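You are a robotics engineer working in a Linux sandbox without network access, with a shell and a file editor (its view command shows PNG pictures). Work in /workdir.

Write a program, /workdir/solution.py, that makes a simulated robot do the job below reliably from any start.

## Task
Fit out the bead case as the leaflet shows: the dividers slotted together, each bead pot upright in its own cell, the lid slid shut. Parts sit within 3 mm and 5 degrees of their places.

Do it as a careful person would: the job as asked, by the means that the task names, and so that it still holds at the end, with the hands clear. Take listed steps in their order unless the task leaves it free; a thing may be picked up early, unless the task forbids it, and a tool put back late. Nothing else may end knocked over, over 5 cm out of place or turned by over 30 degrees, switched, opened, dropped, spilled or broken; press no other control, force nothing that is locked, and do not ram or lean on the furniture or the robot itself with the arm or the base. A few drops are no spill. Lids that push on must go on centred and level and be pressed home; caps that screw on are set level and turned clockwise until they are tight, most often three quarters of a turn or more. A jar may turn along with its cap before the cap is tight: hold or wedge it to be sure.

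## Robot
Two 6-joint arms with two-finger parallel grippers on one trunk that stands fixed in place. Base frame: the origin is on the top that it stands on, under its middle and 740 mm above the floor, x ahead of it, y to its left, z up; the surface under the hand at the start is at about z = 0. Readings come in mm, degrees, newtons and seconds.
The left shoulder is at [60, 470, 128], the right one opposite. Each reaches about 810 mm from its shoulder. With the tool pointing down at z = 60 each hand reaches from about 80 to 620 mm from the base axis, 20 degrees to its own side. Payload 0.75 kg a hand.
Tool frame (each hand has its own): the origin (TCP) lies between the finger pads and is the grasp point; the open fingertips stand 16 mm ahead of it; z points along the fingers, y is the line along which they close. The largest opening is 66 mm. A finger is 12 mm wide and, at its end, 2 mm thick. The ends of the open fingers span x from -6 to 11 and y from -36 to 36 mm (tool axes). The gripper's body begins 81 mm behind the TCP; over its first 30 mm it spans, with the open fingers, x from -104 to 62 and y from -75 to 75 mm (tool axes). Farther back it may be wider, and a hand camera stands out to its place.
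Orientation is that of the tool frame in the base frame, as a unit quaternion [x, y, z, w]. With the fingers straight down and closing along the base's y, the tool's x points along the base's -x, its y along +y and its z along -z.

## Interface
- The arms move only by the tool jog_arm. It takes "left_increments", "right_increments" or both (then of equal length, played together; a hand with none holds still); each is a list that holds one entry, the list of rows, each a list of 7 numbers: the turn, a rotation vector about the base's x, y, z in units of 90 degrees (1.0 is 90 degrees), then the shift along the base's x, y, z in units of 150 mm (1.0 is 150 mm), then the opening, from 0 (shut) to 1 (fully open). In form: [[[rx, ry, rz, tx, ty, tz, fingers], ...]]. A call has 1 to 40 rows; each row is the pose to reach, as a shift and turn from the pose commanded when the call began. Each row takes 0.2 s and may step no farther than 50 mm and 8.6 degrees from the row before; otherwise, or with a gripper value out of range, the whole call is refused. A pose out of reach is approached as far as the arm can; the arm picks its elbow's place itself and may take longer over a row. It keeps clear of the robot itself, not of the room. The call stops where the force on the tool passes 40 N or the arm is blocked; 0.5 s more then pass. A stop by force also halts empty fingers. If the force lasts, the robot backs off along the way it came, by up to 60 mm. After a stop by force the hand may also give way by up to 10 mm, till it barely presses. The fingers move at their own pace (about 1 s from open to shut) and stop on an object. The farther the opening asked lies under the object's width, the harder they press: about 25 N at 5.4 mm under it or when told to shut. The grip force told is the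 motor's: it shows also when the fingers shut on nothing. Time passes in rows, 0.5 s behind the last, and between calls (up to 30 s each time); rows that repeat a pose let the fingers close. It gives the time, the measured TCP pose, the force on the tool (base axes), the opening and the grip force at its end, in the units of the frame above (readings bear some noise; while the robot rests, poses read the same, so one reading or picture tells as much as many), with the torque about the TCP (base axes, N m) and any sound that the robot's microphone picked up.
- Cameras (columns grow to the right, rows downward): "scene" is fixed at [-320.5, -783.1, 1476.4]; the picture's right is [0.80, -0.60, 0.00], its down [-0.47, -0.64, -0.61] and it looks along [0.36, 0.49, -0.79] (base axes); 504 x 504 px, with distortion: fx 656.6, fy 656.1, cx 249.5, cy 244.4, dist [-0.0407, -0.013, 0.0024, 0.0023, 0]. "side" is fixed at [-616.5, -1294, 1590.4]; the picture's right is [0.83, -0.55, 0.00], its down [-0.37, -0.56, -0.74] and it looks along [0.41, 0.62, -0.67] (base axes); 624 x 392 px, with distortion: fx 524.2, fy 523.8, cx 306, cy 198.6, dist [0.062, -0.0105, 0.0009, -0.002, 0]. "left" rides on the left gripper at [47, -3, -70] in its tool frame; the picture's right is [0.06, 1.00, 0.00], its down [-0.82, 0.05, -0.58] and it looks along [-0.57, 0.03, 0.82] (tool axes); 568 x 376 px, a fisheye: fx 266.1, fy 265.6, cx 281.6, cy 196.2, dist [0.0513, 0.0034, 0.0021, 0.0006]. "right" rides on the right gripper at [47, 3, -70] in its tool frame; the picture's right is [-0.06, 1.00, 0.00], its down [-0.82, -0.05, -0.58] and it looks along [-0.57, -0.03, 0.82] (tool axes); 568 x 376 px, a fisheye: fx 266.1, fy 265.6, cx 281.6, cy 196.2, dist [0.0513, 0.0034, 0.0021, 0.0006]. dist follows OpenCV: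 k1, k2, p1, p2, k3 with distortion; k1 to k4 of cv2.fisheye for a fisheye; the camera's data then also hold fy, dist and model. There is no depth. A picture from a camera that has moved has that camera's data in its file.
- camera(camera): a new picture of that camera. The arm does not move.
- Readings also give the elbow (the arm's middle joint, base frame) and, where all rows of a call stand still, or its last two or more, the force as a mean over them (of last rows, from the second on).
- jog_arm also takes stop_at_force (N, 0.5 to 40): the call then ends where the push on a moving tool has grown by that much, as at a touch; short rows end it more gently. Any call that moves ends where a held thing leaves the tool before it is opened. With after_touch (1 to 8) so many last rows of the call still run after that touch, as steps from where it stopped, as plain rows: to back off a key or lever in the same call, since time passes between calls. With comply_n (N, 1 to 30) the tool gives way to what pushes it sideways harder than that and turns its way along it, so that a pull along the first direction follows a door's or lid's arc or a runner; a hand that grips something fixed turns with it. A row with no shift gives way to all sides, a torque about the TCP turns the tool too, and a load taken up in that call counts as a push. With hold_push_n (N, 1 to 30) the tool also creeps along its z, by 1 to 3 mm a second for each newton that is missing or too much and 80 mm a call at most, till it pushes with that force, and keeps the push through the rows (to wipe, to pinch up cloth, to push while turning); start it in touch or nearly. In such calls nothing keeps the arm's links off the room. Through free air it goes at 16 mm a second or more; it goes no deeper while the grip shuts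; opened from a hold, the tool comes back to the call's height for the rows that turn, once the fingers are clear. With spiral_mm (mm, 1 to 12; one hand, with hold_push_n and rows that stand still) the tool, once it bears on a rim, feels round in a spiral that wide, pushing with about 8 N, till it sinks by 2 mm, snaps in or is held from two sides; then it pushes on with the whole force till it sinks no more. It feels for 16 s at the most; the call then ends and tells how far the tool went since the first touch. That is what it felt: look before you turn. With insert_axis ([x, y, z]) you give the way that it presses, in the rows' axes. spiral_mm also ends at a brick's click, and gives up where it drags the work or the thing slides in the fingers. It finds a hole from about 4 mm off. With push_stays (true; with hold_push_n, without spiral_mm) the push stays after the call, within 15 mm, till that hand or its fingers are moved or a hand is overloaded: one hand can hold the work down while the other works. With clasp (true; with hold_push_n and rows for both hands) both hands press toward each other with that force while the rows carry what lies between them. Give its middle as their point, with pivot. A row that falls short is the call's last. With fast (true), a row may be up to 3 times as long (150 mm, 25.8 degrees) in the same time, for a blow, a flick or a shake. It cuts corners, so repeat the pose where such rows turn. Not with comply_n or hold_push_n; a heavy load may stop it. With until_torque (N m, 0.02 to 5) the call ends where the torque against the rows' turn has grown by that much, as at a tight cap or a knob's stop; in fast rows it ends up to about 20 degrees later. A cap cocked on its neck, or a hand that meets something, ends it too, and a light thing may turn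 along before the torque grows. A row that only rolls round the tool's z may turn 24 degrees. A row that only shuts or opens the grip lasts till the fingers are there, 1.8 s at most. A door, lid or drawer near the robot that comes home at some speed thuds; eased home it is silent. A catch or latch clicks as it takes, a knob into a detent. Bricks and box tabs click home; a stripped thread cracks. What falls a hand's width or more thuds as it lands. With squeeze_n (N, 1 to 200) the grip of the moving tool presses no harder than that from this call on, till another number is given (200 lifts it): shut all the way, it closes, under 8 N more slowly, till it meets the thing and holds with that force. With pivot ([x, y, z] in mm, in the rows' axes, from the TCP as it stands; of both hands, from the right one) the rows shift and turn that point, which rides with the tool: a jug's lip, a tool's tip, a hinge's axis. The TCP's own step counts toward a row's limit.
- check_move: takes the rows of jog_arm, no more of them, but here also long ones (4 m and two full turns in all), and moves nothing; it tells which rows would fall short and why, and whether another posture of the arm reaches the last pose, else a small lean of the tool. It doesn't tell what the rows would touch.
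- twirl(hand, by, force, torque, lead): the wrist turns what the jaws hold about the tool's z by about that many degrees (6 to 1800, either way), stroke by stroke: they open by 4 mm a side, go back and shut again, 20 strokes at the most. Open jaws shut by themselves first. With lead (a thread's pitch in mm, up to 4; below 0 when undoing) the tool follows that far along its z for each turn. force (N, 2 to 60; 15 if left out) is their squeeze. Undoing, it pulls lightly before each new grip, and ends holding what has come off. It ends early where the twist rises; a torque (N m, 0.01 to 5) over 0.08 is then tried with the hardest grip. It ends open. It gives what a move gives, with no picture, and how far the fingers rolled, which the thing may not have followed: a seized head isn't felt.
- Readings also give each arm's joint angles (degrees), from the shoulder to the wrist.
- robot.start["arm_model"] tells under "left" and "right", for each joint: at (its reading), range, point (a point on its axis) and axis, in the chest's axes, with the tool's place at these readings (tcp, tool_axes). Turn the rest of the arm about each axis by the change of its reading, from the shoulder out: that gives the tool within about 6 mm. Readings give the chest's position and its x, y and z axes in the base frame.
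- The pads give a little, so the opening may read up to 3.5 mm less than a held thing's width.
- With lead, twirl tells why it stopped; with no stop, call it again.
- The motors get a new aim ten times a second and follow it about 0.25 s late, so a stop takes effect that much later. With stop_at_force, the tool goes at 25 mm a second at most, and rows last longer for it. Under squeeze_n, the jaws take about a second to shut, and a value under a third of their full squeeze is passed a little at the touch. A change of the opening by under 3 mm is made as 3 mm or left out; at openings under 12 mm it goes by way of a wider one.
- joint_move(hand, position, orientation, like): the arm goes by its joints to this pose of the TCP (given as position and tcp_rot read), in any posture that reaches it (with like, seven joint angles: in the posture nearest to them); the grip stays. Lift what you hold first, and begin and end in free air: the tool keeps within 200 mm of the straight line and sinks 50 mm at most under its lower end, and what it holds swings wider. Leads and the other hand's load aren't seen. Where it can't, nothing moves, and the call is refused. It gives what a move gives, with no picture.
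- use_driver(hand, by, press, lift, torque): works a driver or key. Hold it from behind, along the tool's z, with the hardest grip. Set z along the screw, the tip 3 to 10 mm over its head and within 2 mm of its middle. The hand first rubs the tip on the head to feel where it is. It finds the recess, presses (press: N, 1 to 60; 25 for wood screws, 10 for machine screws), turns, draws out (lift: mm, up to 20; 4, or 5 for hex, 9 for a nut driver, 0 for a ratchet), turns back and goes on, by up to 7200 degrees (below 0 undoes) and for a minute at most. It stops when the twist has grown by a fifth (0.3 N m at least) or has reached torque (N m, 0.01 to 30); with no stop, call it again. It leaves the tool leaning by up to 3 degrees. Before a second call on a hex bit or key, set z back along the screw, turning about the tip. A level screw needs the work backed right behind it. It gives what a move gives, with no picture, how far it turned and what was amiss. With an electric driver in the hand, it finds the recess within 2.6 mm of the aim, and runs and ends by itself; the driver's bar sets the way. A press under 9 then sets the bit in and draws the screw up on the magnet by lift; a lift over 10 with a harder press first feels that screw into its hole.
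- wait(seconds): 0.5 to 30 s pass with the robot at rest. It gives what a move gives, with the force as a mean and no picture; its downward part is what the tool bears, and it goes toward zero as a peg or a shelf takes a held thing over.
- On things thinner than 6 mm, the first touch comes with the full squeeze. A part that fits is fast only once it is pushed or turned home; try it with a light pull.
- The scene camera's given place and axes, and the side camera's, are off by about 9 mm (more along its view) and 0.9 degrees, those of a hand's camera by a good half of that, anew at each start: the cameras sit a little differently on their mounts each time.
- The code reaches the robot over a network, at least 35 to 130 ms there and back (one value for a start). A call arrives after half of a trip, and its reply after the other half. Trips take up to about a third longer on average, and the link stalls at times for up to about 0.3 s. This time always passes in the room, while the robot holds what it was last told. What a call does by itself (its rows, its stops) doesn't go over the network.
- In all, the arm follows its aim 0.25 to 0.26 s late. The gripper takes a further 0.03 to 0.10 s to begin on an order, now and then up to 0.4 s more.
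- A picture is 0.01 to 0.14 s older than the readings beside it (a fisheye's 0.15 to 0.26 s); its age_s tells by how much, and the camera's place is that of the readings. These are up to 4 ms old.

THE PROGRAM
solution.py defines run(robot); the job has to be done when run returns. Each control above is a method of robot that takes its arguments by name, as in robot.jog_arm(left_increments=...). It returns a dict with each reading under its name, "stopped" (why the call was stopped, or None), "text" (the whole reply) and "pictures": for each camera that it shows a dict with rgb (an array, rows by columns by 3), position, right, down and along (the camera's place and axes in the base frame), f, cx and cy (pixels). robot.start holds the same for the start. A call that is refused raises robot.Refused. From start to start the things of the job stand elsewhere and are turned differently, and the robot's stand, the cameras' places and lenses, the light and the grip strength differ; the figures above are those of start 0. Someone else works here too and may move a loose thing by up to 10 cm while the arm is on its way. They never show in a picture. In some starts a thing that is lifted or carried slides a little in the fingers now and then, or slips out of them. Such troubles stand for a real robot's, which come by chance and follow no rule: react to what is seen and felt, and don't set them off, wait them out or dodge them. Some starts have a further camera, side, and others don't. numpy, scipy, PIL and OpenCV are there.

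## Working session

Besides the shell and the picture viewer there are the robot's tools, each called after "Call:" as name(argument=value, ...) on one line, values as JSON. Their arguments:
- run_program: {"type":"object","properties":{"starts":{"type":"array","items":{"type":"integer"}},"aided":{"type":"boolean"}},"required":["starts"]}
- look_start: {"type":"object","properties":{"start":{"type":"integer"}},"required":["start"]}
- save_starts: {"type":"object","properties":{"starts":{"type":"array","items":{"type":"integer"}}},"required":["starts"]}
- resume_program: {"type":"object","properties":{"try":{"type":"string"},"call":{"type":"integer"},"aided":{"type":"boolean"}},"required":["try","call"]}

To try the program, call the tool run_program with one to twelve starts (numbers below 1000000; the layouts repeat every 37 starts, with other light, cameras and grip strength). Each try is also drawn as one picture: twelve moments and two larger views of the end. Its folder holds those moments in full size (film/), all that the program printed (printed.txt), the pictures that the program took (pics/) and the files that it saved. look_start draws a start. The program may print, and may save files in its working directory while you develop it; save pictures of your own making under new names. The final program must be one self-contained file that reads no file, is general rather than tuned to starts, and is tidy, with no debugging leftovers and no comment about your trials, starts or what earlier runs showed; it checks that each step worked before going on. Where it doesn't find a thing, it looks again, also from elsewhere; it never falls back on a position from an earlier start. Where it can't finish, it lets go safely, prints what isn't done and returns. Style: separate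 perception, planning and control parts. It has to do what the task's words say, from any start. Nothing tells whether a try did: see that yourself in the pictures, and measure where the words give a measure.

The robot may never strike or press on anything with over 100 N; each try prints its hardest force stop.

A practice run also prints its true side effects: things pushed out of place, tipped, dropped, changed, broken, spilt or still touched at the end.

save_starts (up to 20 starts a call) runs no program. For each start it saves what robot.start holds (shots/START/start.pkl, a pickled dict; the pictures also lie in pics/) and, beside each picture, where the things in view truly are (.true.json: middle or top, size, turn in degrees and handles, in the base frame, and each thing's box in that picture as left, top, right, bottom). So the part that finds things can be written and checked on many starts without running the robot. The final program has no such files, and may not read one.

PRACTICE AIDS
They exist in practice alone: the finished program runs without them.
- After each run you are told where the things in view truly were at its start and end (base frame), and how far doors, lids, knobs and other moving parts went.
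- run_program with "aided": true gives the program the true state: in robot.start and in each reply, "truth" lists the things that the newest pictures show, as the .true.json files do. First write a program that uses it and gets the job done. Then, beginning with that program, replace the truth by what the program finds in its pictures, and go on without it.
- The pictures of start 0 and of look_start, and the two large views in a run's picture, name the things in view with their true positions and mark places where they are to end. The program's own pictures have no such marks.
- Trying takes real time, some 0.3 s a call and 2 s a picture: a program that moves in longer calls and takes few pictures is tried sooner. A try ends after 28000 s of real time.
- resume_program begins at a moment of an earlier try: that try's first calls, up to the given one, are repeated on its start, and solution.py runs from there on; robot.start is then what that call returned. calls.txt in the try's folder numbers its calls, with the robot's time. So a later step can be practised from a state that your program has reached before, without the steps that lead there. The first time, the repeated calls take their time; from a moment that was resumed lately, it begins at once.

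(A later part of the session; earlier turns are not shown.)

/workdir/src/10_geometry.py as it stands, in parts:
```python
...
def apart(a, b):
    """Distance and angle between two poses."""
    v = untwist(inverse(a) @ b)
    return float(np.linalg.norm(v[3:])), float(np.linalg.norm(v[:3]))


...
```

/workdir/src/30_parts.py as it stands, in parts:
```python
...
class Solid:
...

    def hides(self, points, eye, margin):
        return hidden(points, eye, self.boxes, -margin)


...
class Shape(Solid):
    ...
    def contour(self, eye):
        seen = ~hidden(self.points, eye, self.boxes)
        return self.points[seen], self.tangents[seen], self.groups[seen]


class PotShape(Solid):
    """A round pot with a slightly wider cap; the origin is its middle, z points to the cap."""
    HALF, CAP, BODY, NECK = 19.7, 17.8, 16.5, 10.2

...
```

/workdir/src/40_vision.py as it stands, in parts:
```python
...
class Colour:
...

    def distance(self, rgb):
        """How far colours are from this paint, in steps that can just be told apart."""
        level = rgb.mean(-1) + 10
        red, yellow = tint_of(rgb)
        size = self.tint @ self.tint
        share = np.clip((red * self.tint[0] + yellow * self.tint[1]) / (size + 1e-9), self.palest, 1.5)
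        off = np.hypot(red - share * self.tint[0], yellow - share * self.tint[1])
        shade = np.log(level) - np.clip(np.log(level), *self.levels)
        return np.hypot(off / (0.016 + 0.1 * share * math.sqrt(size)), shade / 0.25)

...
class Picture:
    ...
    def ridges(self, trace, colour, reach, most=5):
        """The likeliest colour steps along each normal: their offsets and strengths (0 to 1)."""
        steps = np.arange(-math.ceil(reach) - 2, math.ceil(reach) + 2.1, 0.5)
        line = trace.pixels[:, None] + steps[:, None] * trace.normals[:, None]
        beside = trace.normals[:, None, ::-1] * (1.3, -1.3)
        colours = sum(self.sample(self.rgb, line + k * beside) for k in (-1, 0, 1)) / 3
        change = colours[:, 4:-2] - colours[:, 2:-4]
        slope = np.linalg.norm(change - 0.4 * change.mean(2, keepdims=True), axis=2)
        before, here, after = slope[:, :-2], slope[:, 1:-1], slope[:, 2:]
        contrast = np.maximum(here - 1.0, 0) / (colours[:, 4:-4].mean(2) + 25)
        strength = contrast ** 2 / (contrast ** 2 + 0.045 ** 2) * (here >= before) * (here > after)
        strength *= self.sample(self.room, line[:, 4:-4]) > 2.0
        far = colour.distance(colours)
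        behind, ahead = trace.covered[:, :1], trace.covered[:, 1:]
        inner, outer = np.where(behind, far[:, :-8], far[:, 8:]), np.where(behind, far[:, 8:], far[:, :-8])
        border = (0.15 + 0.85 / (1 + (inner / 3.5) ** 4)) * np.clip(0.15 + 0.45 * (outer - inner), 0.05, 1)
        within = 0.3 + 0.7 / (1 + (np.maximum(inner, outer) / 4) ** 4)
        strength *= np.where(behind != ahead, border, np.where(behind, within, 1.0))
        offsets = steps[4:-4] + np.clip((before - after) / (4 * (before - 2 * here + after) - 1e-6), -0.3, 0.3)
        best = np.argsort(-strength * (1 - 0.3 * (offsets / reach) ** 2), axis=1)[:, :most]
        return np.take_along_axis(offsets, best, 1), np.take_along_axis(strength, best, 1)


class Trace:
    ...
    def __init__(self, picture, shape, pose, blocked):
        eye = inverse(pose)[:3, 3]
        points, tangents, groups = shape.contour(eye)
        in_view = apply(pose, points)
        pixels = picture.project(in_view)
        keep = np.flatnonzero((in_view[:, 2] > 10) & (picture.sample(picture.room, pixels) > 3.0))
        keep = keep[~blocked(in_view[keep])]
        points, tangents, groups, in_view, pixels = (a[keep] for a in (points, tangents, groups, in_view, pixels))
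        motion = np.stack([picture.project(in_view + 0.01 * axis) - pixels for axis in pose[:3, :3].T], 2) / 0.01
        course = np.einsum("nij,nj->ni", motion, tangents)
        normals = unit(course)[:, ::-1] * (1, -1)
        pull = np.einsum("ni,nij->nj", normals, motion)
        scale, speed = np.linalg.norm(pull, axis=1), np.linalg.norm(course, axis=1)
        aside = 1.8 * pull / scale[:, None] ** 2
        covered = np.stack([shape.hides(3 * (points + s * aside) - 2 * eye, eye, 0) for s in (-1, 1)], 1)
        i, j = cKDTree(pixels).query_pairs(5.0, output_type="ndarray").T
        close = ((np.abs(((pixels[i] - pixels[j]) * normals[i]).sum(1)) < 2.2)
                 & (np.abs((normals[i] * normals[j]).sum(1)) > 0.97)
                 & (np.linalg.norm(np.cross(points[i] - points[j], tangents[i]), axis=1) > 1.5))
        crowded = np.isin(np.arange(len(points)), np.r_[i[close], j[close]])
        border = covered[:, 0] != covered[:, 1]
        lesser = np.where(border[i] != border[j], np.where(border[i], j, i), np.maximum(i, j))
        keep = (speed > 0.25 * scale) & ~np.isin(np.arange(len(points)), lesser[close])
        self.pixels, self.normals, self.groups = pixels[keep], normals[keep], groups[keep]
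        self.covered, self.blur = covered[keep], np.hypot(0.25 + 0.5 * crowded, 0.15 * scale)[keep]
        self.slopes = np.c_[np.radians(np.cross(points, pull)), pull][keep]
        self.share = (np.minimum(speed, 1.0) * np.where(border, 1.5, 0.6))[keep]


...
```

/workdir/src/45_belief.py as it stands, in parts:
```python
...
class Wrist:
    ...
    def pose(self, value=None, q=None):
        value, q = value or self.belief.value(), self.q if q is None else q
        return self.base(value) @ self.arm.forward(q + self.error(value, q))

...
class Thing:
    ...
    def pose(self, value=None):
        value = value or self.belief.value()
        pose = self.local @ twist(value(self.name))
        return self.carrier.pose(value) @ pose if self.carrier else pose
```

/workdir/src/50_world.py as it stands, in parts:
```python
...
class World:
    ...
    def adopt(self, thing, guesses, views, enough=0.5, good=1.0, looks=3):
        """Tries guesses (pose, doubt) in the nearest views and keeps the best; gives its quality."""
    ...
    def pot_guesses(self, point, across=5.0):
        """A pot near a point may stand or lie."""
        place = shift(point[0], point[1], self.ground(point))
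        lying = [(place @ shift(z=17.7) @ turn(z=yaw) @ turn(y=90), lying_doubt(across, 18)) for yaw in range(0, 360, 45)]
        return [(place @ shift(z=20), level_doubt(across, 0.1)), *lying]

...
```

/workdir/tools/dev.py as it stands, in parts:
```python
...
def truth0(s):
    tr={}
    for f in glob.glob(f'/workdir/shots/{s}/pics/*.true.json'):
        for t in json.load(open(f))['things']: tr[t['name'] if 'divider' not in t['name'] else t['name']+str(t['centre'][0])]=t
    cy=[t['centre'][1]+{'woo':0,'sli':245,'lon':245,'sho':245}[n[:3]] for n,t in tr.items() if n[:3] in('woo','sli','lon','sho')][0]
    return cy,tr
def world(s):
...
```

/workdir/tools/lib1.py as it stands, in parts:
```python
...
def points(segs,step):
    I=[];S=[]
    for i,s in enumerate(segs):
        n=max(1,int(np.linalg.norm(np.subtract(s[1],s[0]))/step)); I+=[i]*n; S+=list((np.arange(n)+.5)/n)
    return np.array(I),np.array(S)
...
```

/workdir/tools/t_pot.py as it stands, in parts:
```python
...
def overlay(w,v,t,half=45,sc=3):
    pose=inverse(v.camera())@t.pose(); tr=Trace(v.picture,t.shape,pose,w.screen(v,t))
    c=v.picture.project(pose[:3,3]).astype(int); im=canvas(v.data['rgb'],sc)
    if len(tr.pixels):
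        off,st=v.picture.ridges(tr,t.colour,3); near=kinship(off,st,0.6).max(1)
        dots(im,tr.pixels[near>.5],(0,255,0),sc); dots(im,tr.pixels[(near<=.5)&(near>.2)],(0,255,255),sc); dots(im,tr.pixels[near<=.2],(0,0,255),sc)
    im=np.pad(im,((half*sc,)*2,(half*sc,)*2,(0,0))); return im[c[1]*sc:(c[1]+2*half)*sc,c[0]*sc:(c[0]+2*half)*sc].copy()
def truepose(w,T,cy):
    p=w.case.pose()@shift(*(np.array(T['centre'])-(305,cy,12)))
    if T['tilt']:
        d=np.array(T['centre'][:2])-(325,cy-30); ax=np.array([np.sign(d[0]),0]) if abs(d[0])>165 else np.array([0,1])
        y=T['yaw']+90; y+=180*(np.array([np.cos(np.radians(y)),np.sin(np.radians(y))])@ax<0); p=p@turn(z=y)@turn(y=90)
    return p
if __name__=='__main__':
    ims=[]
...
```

```bash
cd /workdir && sed -i 's/c=v.picture.project(pose\[:3,3\]).astype(int);/c=np.clip(v.picture.project(pose[:3,3]).astype(int),0,(567,375));/' tools/t_pot.py && python3 tools/t_pot.py 4 22 6 && echo ok
```

```text
ok
```

View /workdir/view/a.png

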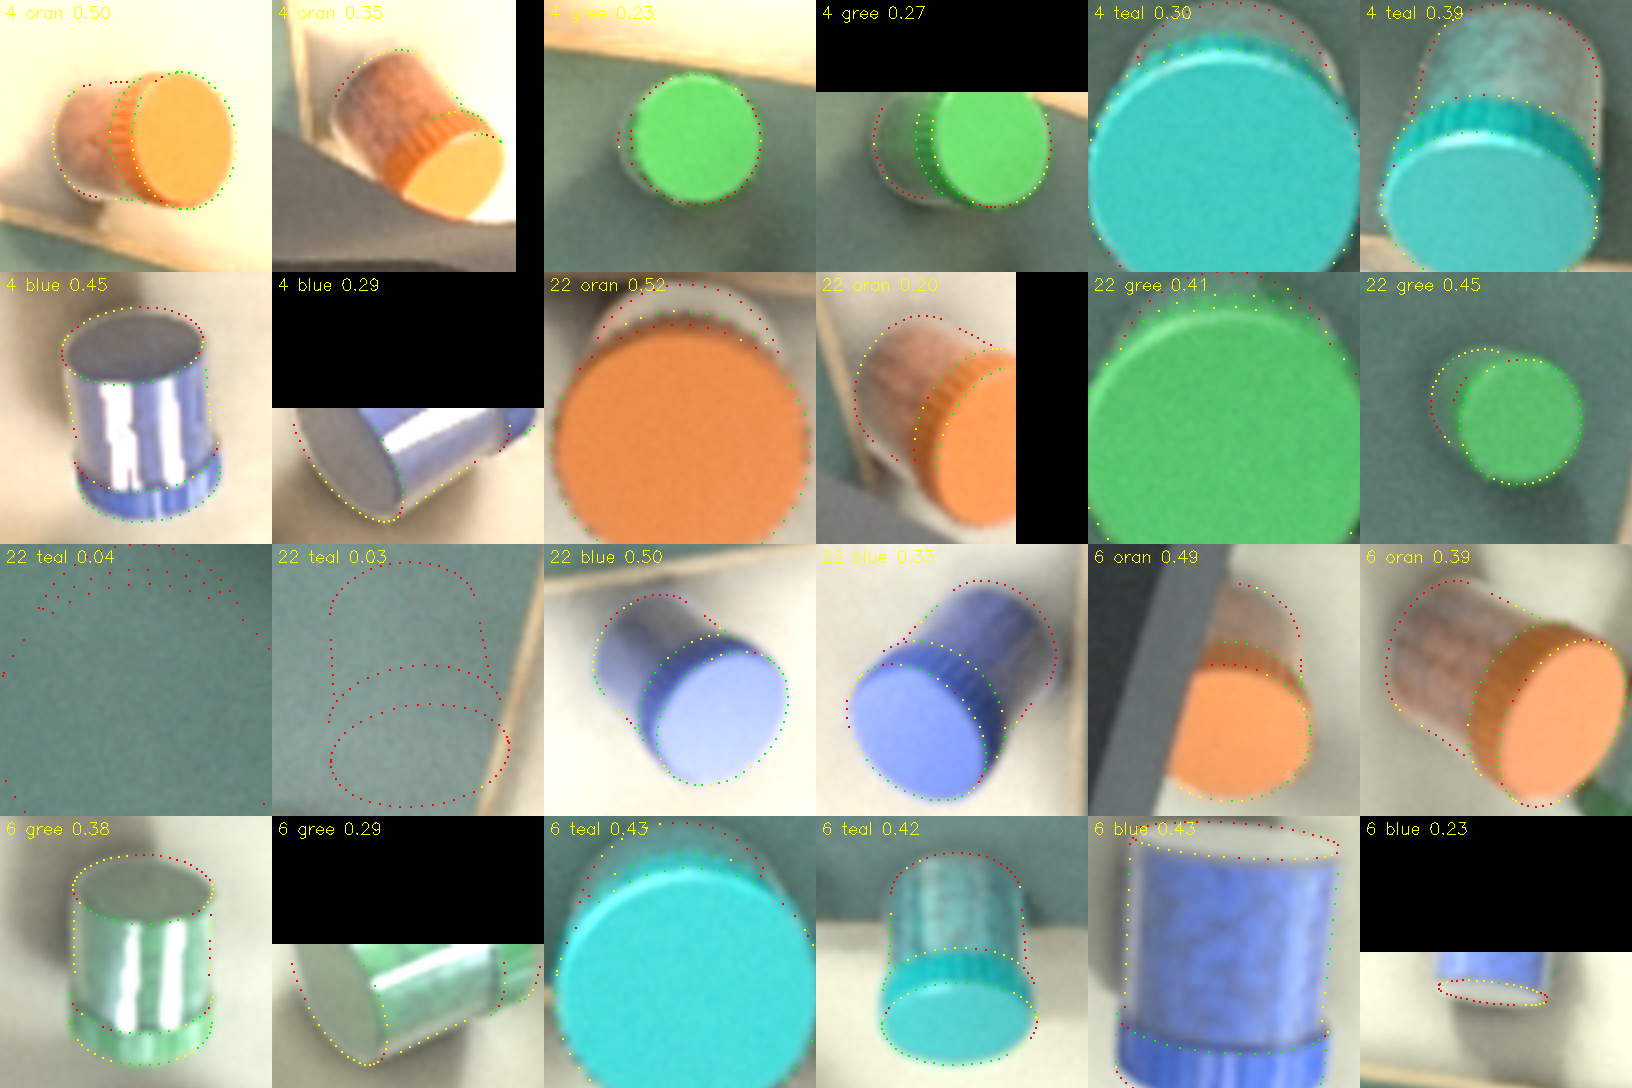

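```bash
cd /workdir && python3 - <<'E'
p='src/30_parts.py'; s=open(p).read()
s=s.replace('''        return self.points[seen], self.tangents[seen], self.groups[seen]
''','''        return self.points[seen], self.tangents[seen], self.groups[seen]

    @staticmethod
    def painted(points):
        return np.ones(len(points), bool)
''')
s=s.replace('''    def hides(self, points, eye, margin):
        return (self.pierces''','''    def painted(self, points):
        """Only the cap has the pot's colour; the body is clear."""
        return points[:, 2] >= self.NECK

    def hides(self, points, eye, margin):
        return (self.pierces''')
open(p,'w').write(s)
p='src/40_vision.py'; s=open(p).read()
s=s.replace('''    def distance(self, rgb):
        """How far colours are from this paint, in steps that can just be told apart."""''','''    def distance(self, rgb, vivid=False):
        """How far colours are from this paint, in steps that can just be told apart."""''')
s=s.replace('''        share = np.clip((red * self.tint[0] + yellow * self.tint[1]) / (size + 1e-9), self.palest, 1.5)
''','''        palest = 1.0 if vivid and size > 0.03 else self.palest
        share = np.clip((red * self.tint[0] + yellow * self.tint[1]) / (size + 1e-9), palest, 1.5)
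''')
s=s.replace('''        far = colour.distance(colours)
        behind, ahead = trace.covered[:, :1], trace.covered[:, 1:]
        inner, outer = np.where(behind, far[:, :-8], far[:, 8:]), np.where(behind, far[:, 8:], far[:, :-8])
        border = (0.15 + 0.85 / (1 + (inner / 3.5) ** 4)) * np.clip(0.15 + 0.45 * (outer - inner), 0.05, 1)
''','''        far, faint = colour.distance(colours), colour.distance(colours, vivid=True)
        behind, ahead = trace.covered[:, :1], trace.covered[:, 1:]
        inner, outer = np.where(behind, far[:, :-8], far[:, 8:]), np.where(behind, far[:, 8:], far[:, :-8])
        fading = np.where(behind, 1, -1) * (faint[:, 8:] - faint[:, :-8])
        border = (0.15 + 0.85 / (1 + (inner / 3.5) ** 4)) * np.clip(0.15 + 0.45 * fading, 0.05, 1)
''')
s=s.replace('''        i, j = cKDTree(pixels)''','''        covered &= shape.painted(points)[:, None]
        i, j = cKDTree(pixels)''')
open(p,'w').write(s)
E
cat > tools/t_pot2.py <<'E'
exec(open('/workdir/tools/t_pot.py').read().split("if __name__")[0])
from multiprocessing import Pool
def one(s):
    start,w,V=world(s); cy,tr=truth0(s); tr={t['name']:t for v in V[:-4] for t in v.truth}; cal=[v for v in V if not v.tag.startswith('close')]; out=[s]
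    for t in w.pots:
        T=tr[t.name.replace(' ',' bead ')]; p=truepose(w,T,cy); g=w.pot_guesses(p[:3,3]+(2,-2,0)); qs=[]
        for x in g: t.local=None; qs.append(w.adopt(t,[x],cal,.1))
        t.local=None; out.append('%s%s %.2f/%.2f'%(t.name[:2],'*' if T['tilt'] else '',qs[0],max(qs[1:])))
    print(*out,flush=True)
Pool(2).map(one,sys.argv[1:],1)
E
export OMP_NUM_THREADS=1; python3 tools/t_pot.py 4 22 6; time python3 tools/t_pot2.py 4 22 6 13 9 32
```

```text
22 re 0.67/0.33 or 0.41/0.28 ye 0.57/0.25 gr 0.66/0.18 te 0.66/0.27 bl 0.53/0.33 pu 0.59/0.30 pi 0.71/0.26 wh* 0.29/0.54
4 re 0.64/0.31 or 0.53/0.30 ye* 0.23/0.54 gr 0.63/0.30 te 0.77/0.29 bl* 0.13/0.49 pu 0.70/0.27 pi* 0.17/0.55 wh 0.66/0.29
13 re 0.71/0.35 or 0.48/0.28 ye 0.73/0.40 gr* 0.19/0.51 te 0.69/0.28 bl* 0.20/0.45 pu 0.61/0.31 pi 0.75/0.26 wh 0.69/0.26
6 re 0.65/0.30 or 0.53/0.28 ye* 0.18/0.59 gr* 0.14/0.50 te 0.65/0.24 bl* 0.18/0.58 pu 0.59/0.30 pi 0.63/0.25 wh 0.74/0.28
32 re 0.73/0.15 or 0.75/0.22 ye 0.63/0.31 gr* 0.25/0.51 te 0.63/0.26 bl 0.53/0.33 pu 0.72/0.26 pi 0.76/0.26 wh* 0.29/0.55
9 re 0.71/0.22 or* 0.17/0.67 ye 0.77/0.31 gr* 0.29/0.57 te 0.69/0.26 bl 0.78/0.26 pu 0.68/0.28 pi 0.68/0.26 wh 0.62/0.29
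real	1m54.934s
user	2m51.201s
sys	0m4.924s
```

View /workdir/view/a.png

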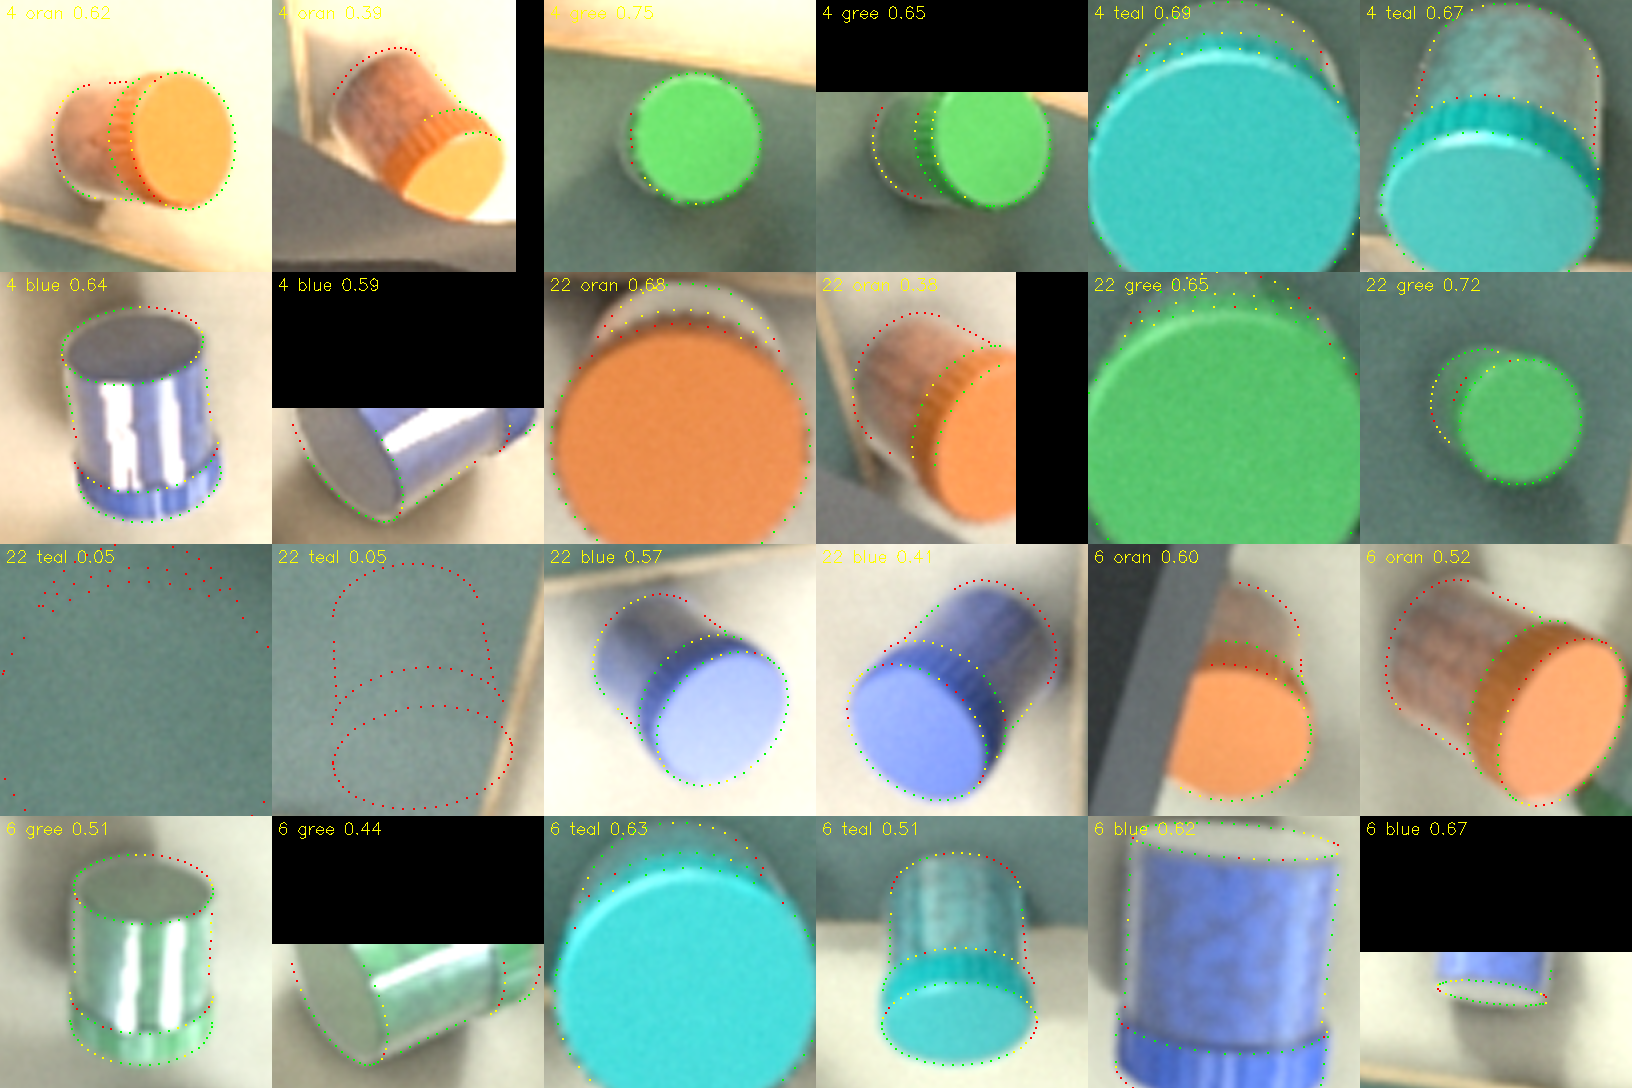

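```bash
cd /workdir && cat > tools/t_pot3.py <<'E'
exec(open('/workdir/tools/t_pot.py').read().split("if __name__")[0])
from multiprocessing import Pool
def one(s):
    start,w,V=world(s); cy,tr=truth0(s); tr={t['name']:t for v in V[:-4] for t in v.truth}; cal=[v for v in V if not v.tag.startswith('close')]; out=[s]
    for t in w.pots:
        T=tr[t.name.replace(' ',' bead ')]; p=truepose(w,T,cy)
        q=w.adopt(t,[(p,np.array([3,1,.1,2,2,2]) if T['tilt'] else np.array([.05,.05,.1,2,2,2]))],cal,.1,looks=6)
        out.append('%s%s%d %.2f/%+.1f'%(t.name[:2],'*' if T['tilt'] else '',T['centre'][2],q,t.pose()[2,3]-T['centre'][2])); t.local=None
    print(*out,flush=True)
Pool(2).map(one,sys.argv[1:],1)
E
export OMP_NUM_THREADS=1; time python3 tools/t_pot3.py 4 22 6 13 9 32 16 2
```

```text
4 re32 0.64/+0.3 or20 0.57/-0.9 ye*18 0.50/-2.0 gr32 0.63/-1.3 te32 0.72/-0.9 bl*18 0.57/-1.0 pu32 0.72/-1.5 pi*18 0.52/-1.2 wh32 0.69/-1.4
22 re32 0.58/-0.0 or20 0.53/-0.6 ye32 0.53/-0.8 gr32 0.68/-0.8 te32 0.64/-1.6 bl20 0.37/-2.9 pu32 0.61/-1.5 pi32 0.69/-1.2 wh*18 0.56/-1.1
6 re32 0.68/+1.5 or20 0.55/-1.0 ye*18 0.55/+0.3 gr*18 0.39/-1.0 te32 0.60/-1.0 bl*18 0.60/-0.7 pu32 0.62/-0.8 pi32 0.57/-0.4 wh32 0.73/-0.8
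13 re32 0.68/+0.7 or20 0.55/-3.5 ye32 0.74/-2.1 gr*18 0.50/-1.6 te32 0.62/-1.7 bl*18 0.49/-1.6 pu32 0.58/-1.4 pi32 0.72/-1.6 wh32 0.61/-1.9
32 re32 0.76/+0.0 or32 0.67/-0.3 ye32 0.60/-1.2 gr*18 0.48/+0.6 te32 0.65/-1.3 bl32 0.54/-1.1 pu32 0.70/-1.4 pi32 0.70/-1.2 wh*18 0.48/-0.9
9 re32 0.73/+0.8 or*18 0.63/-0.4 ye32 0.70/-1.1 gr*18 0.50/+1.0 te32 0.70/-1.7 bl32 0.76/-1.3 pu32 0.65/-0.9 pi32 0.70/-2.1 wh32 0.63/-2.1
2 re32 0.72/-0.5 or32 0.73/-0.4 ye32 0.76/-1.0 gr*18 0.52/-0.3 te*18 0.55/-2.1 bl32 0.77/-1.1 pu32 0.68/-2.1 pi32 0.70/-1.7 wh32 0.70/-1.7
16 re32 0.70/-0.7 or*18 0.60/-1.1 ye32 0.76/-1.6 gr32 0.67/-1.6 te*18 0.56/-2.0 bl20 0.53/-0.1 pu32 0.66/-1.3 pi*18 0.46/-2.6 wh32 0.70/-1.6
real	0m48.376s
user	1m3.527s
sys	0m1.662s
```

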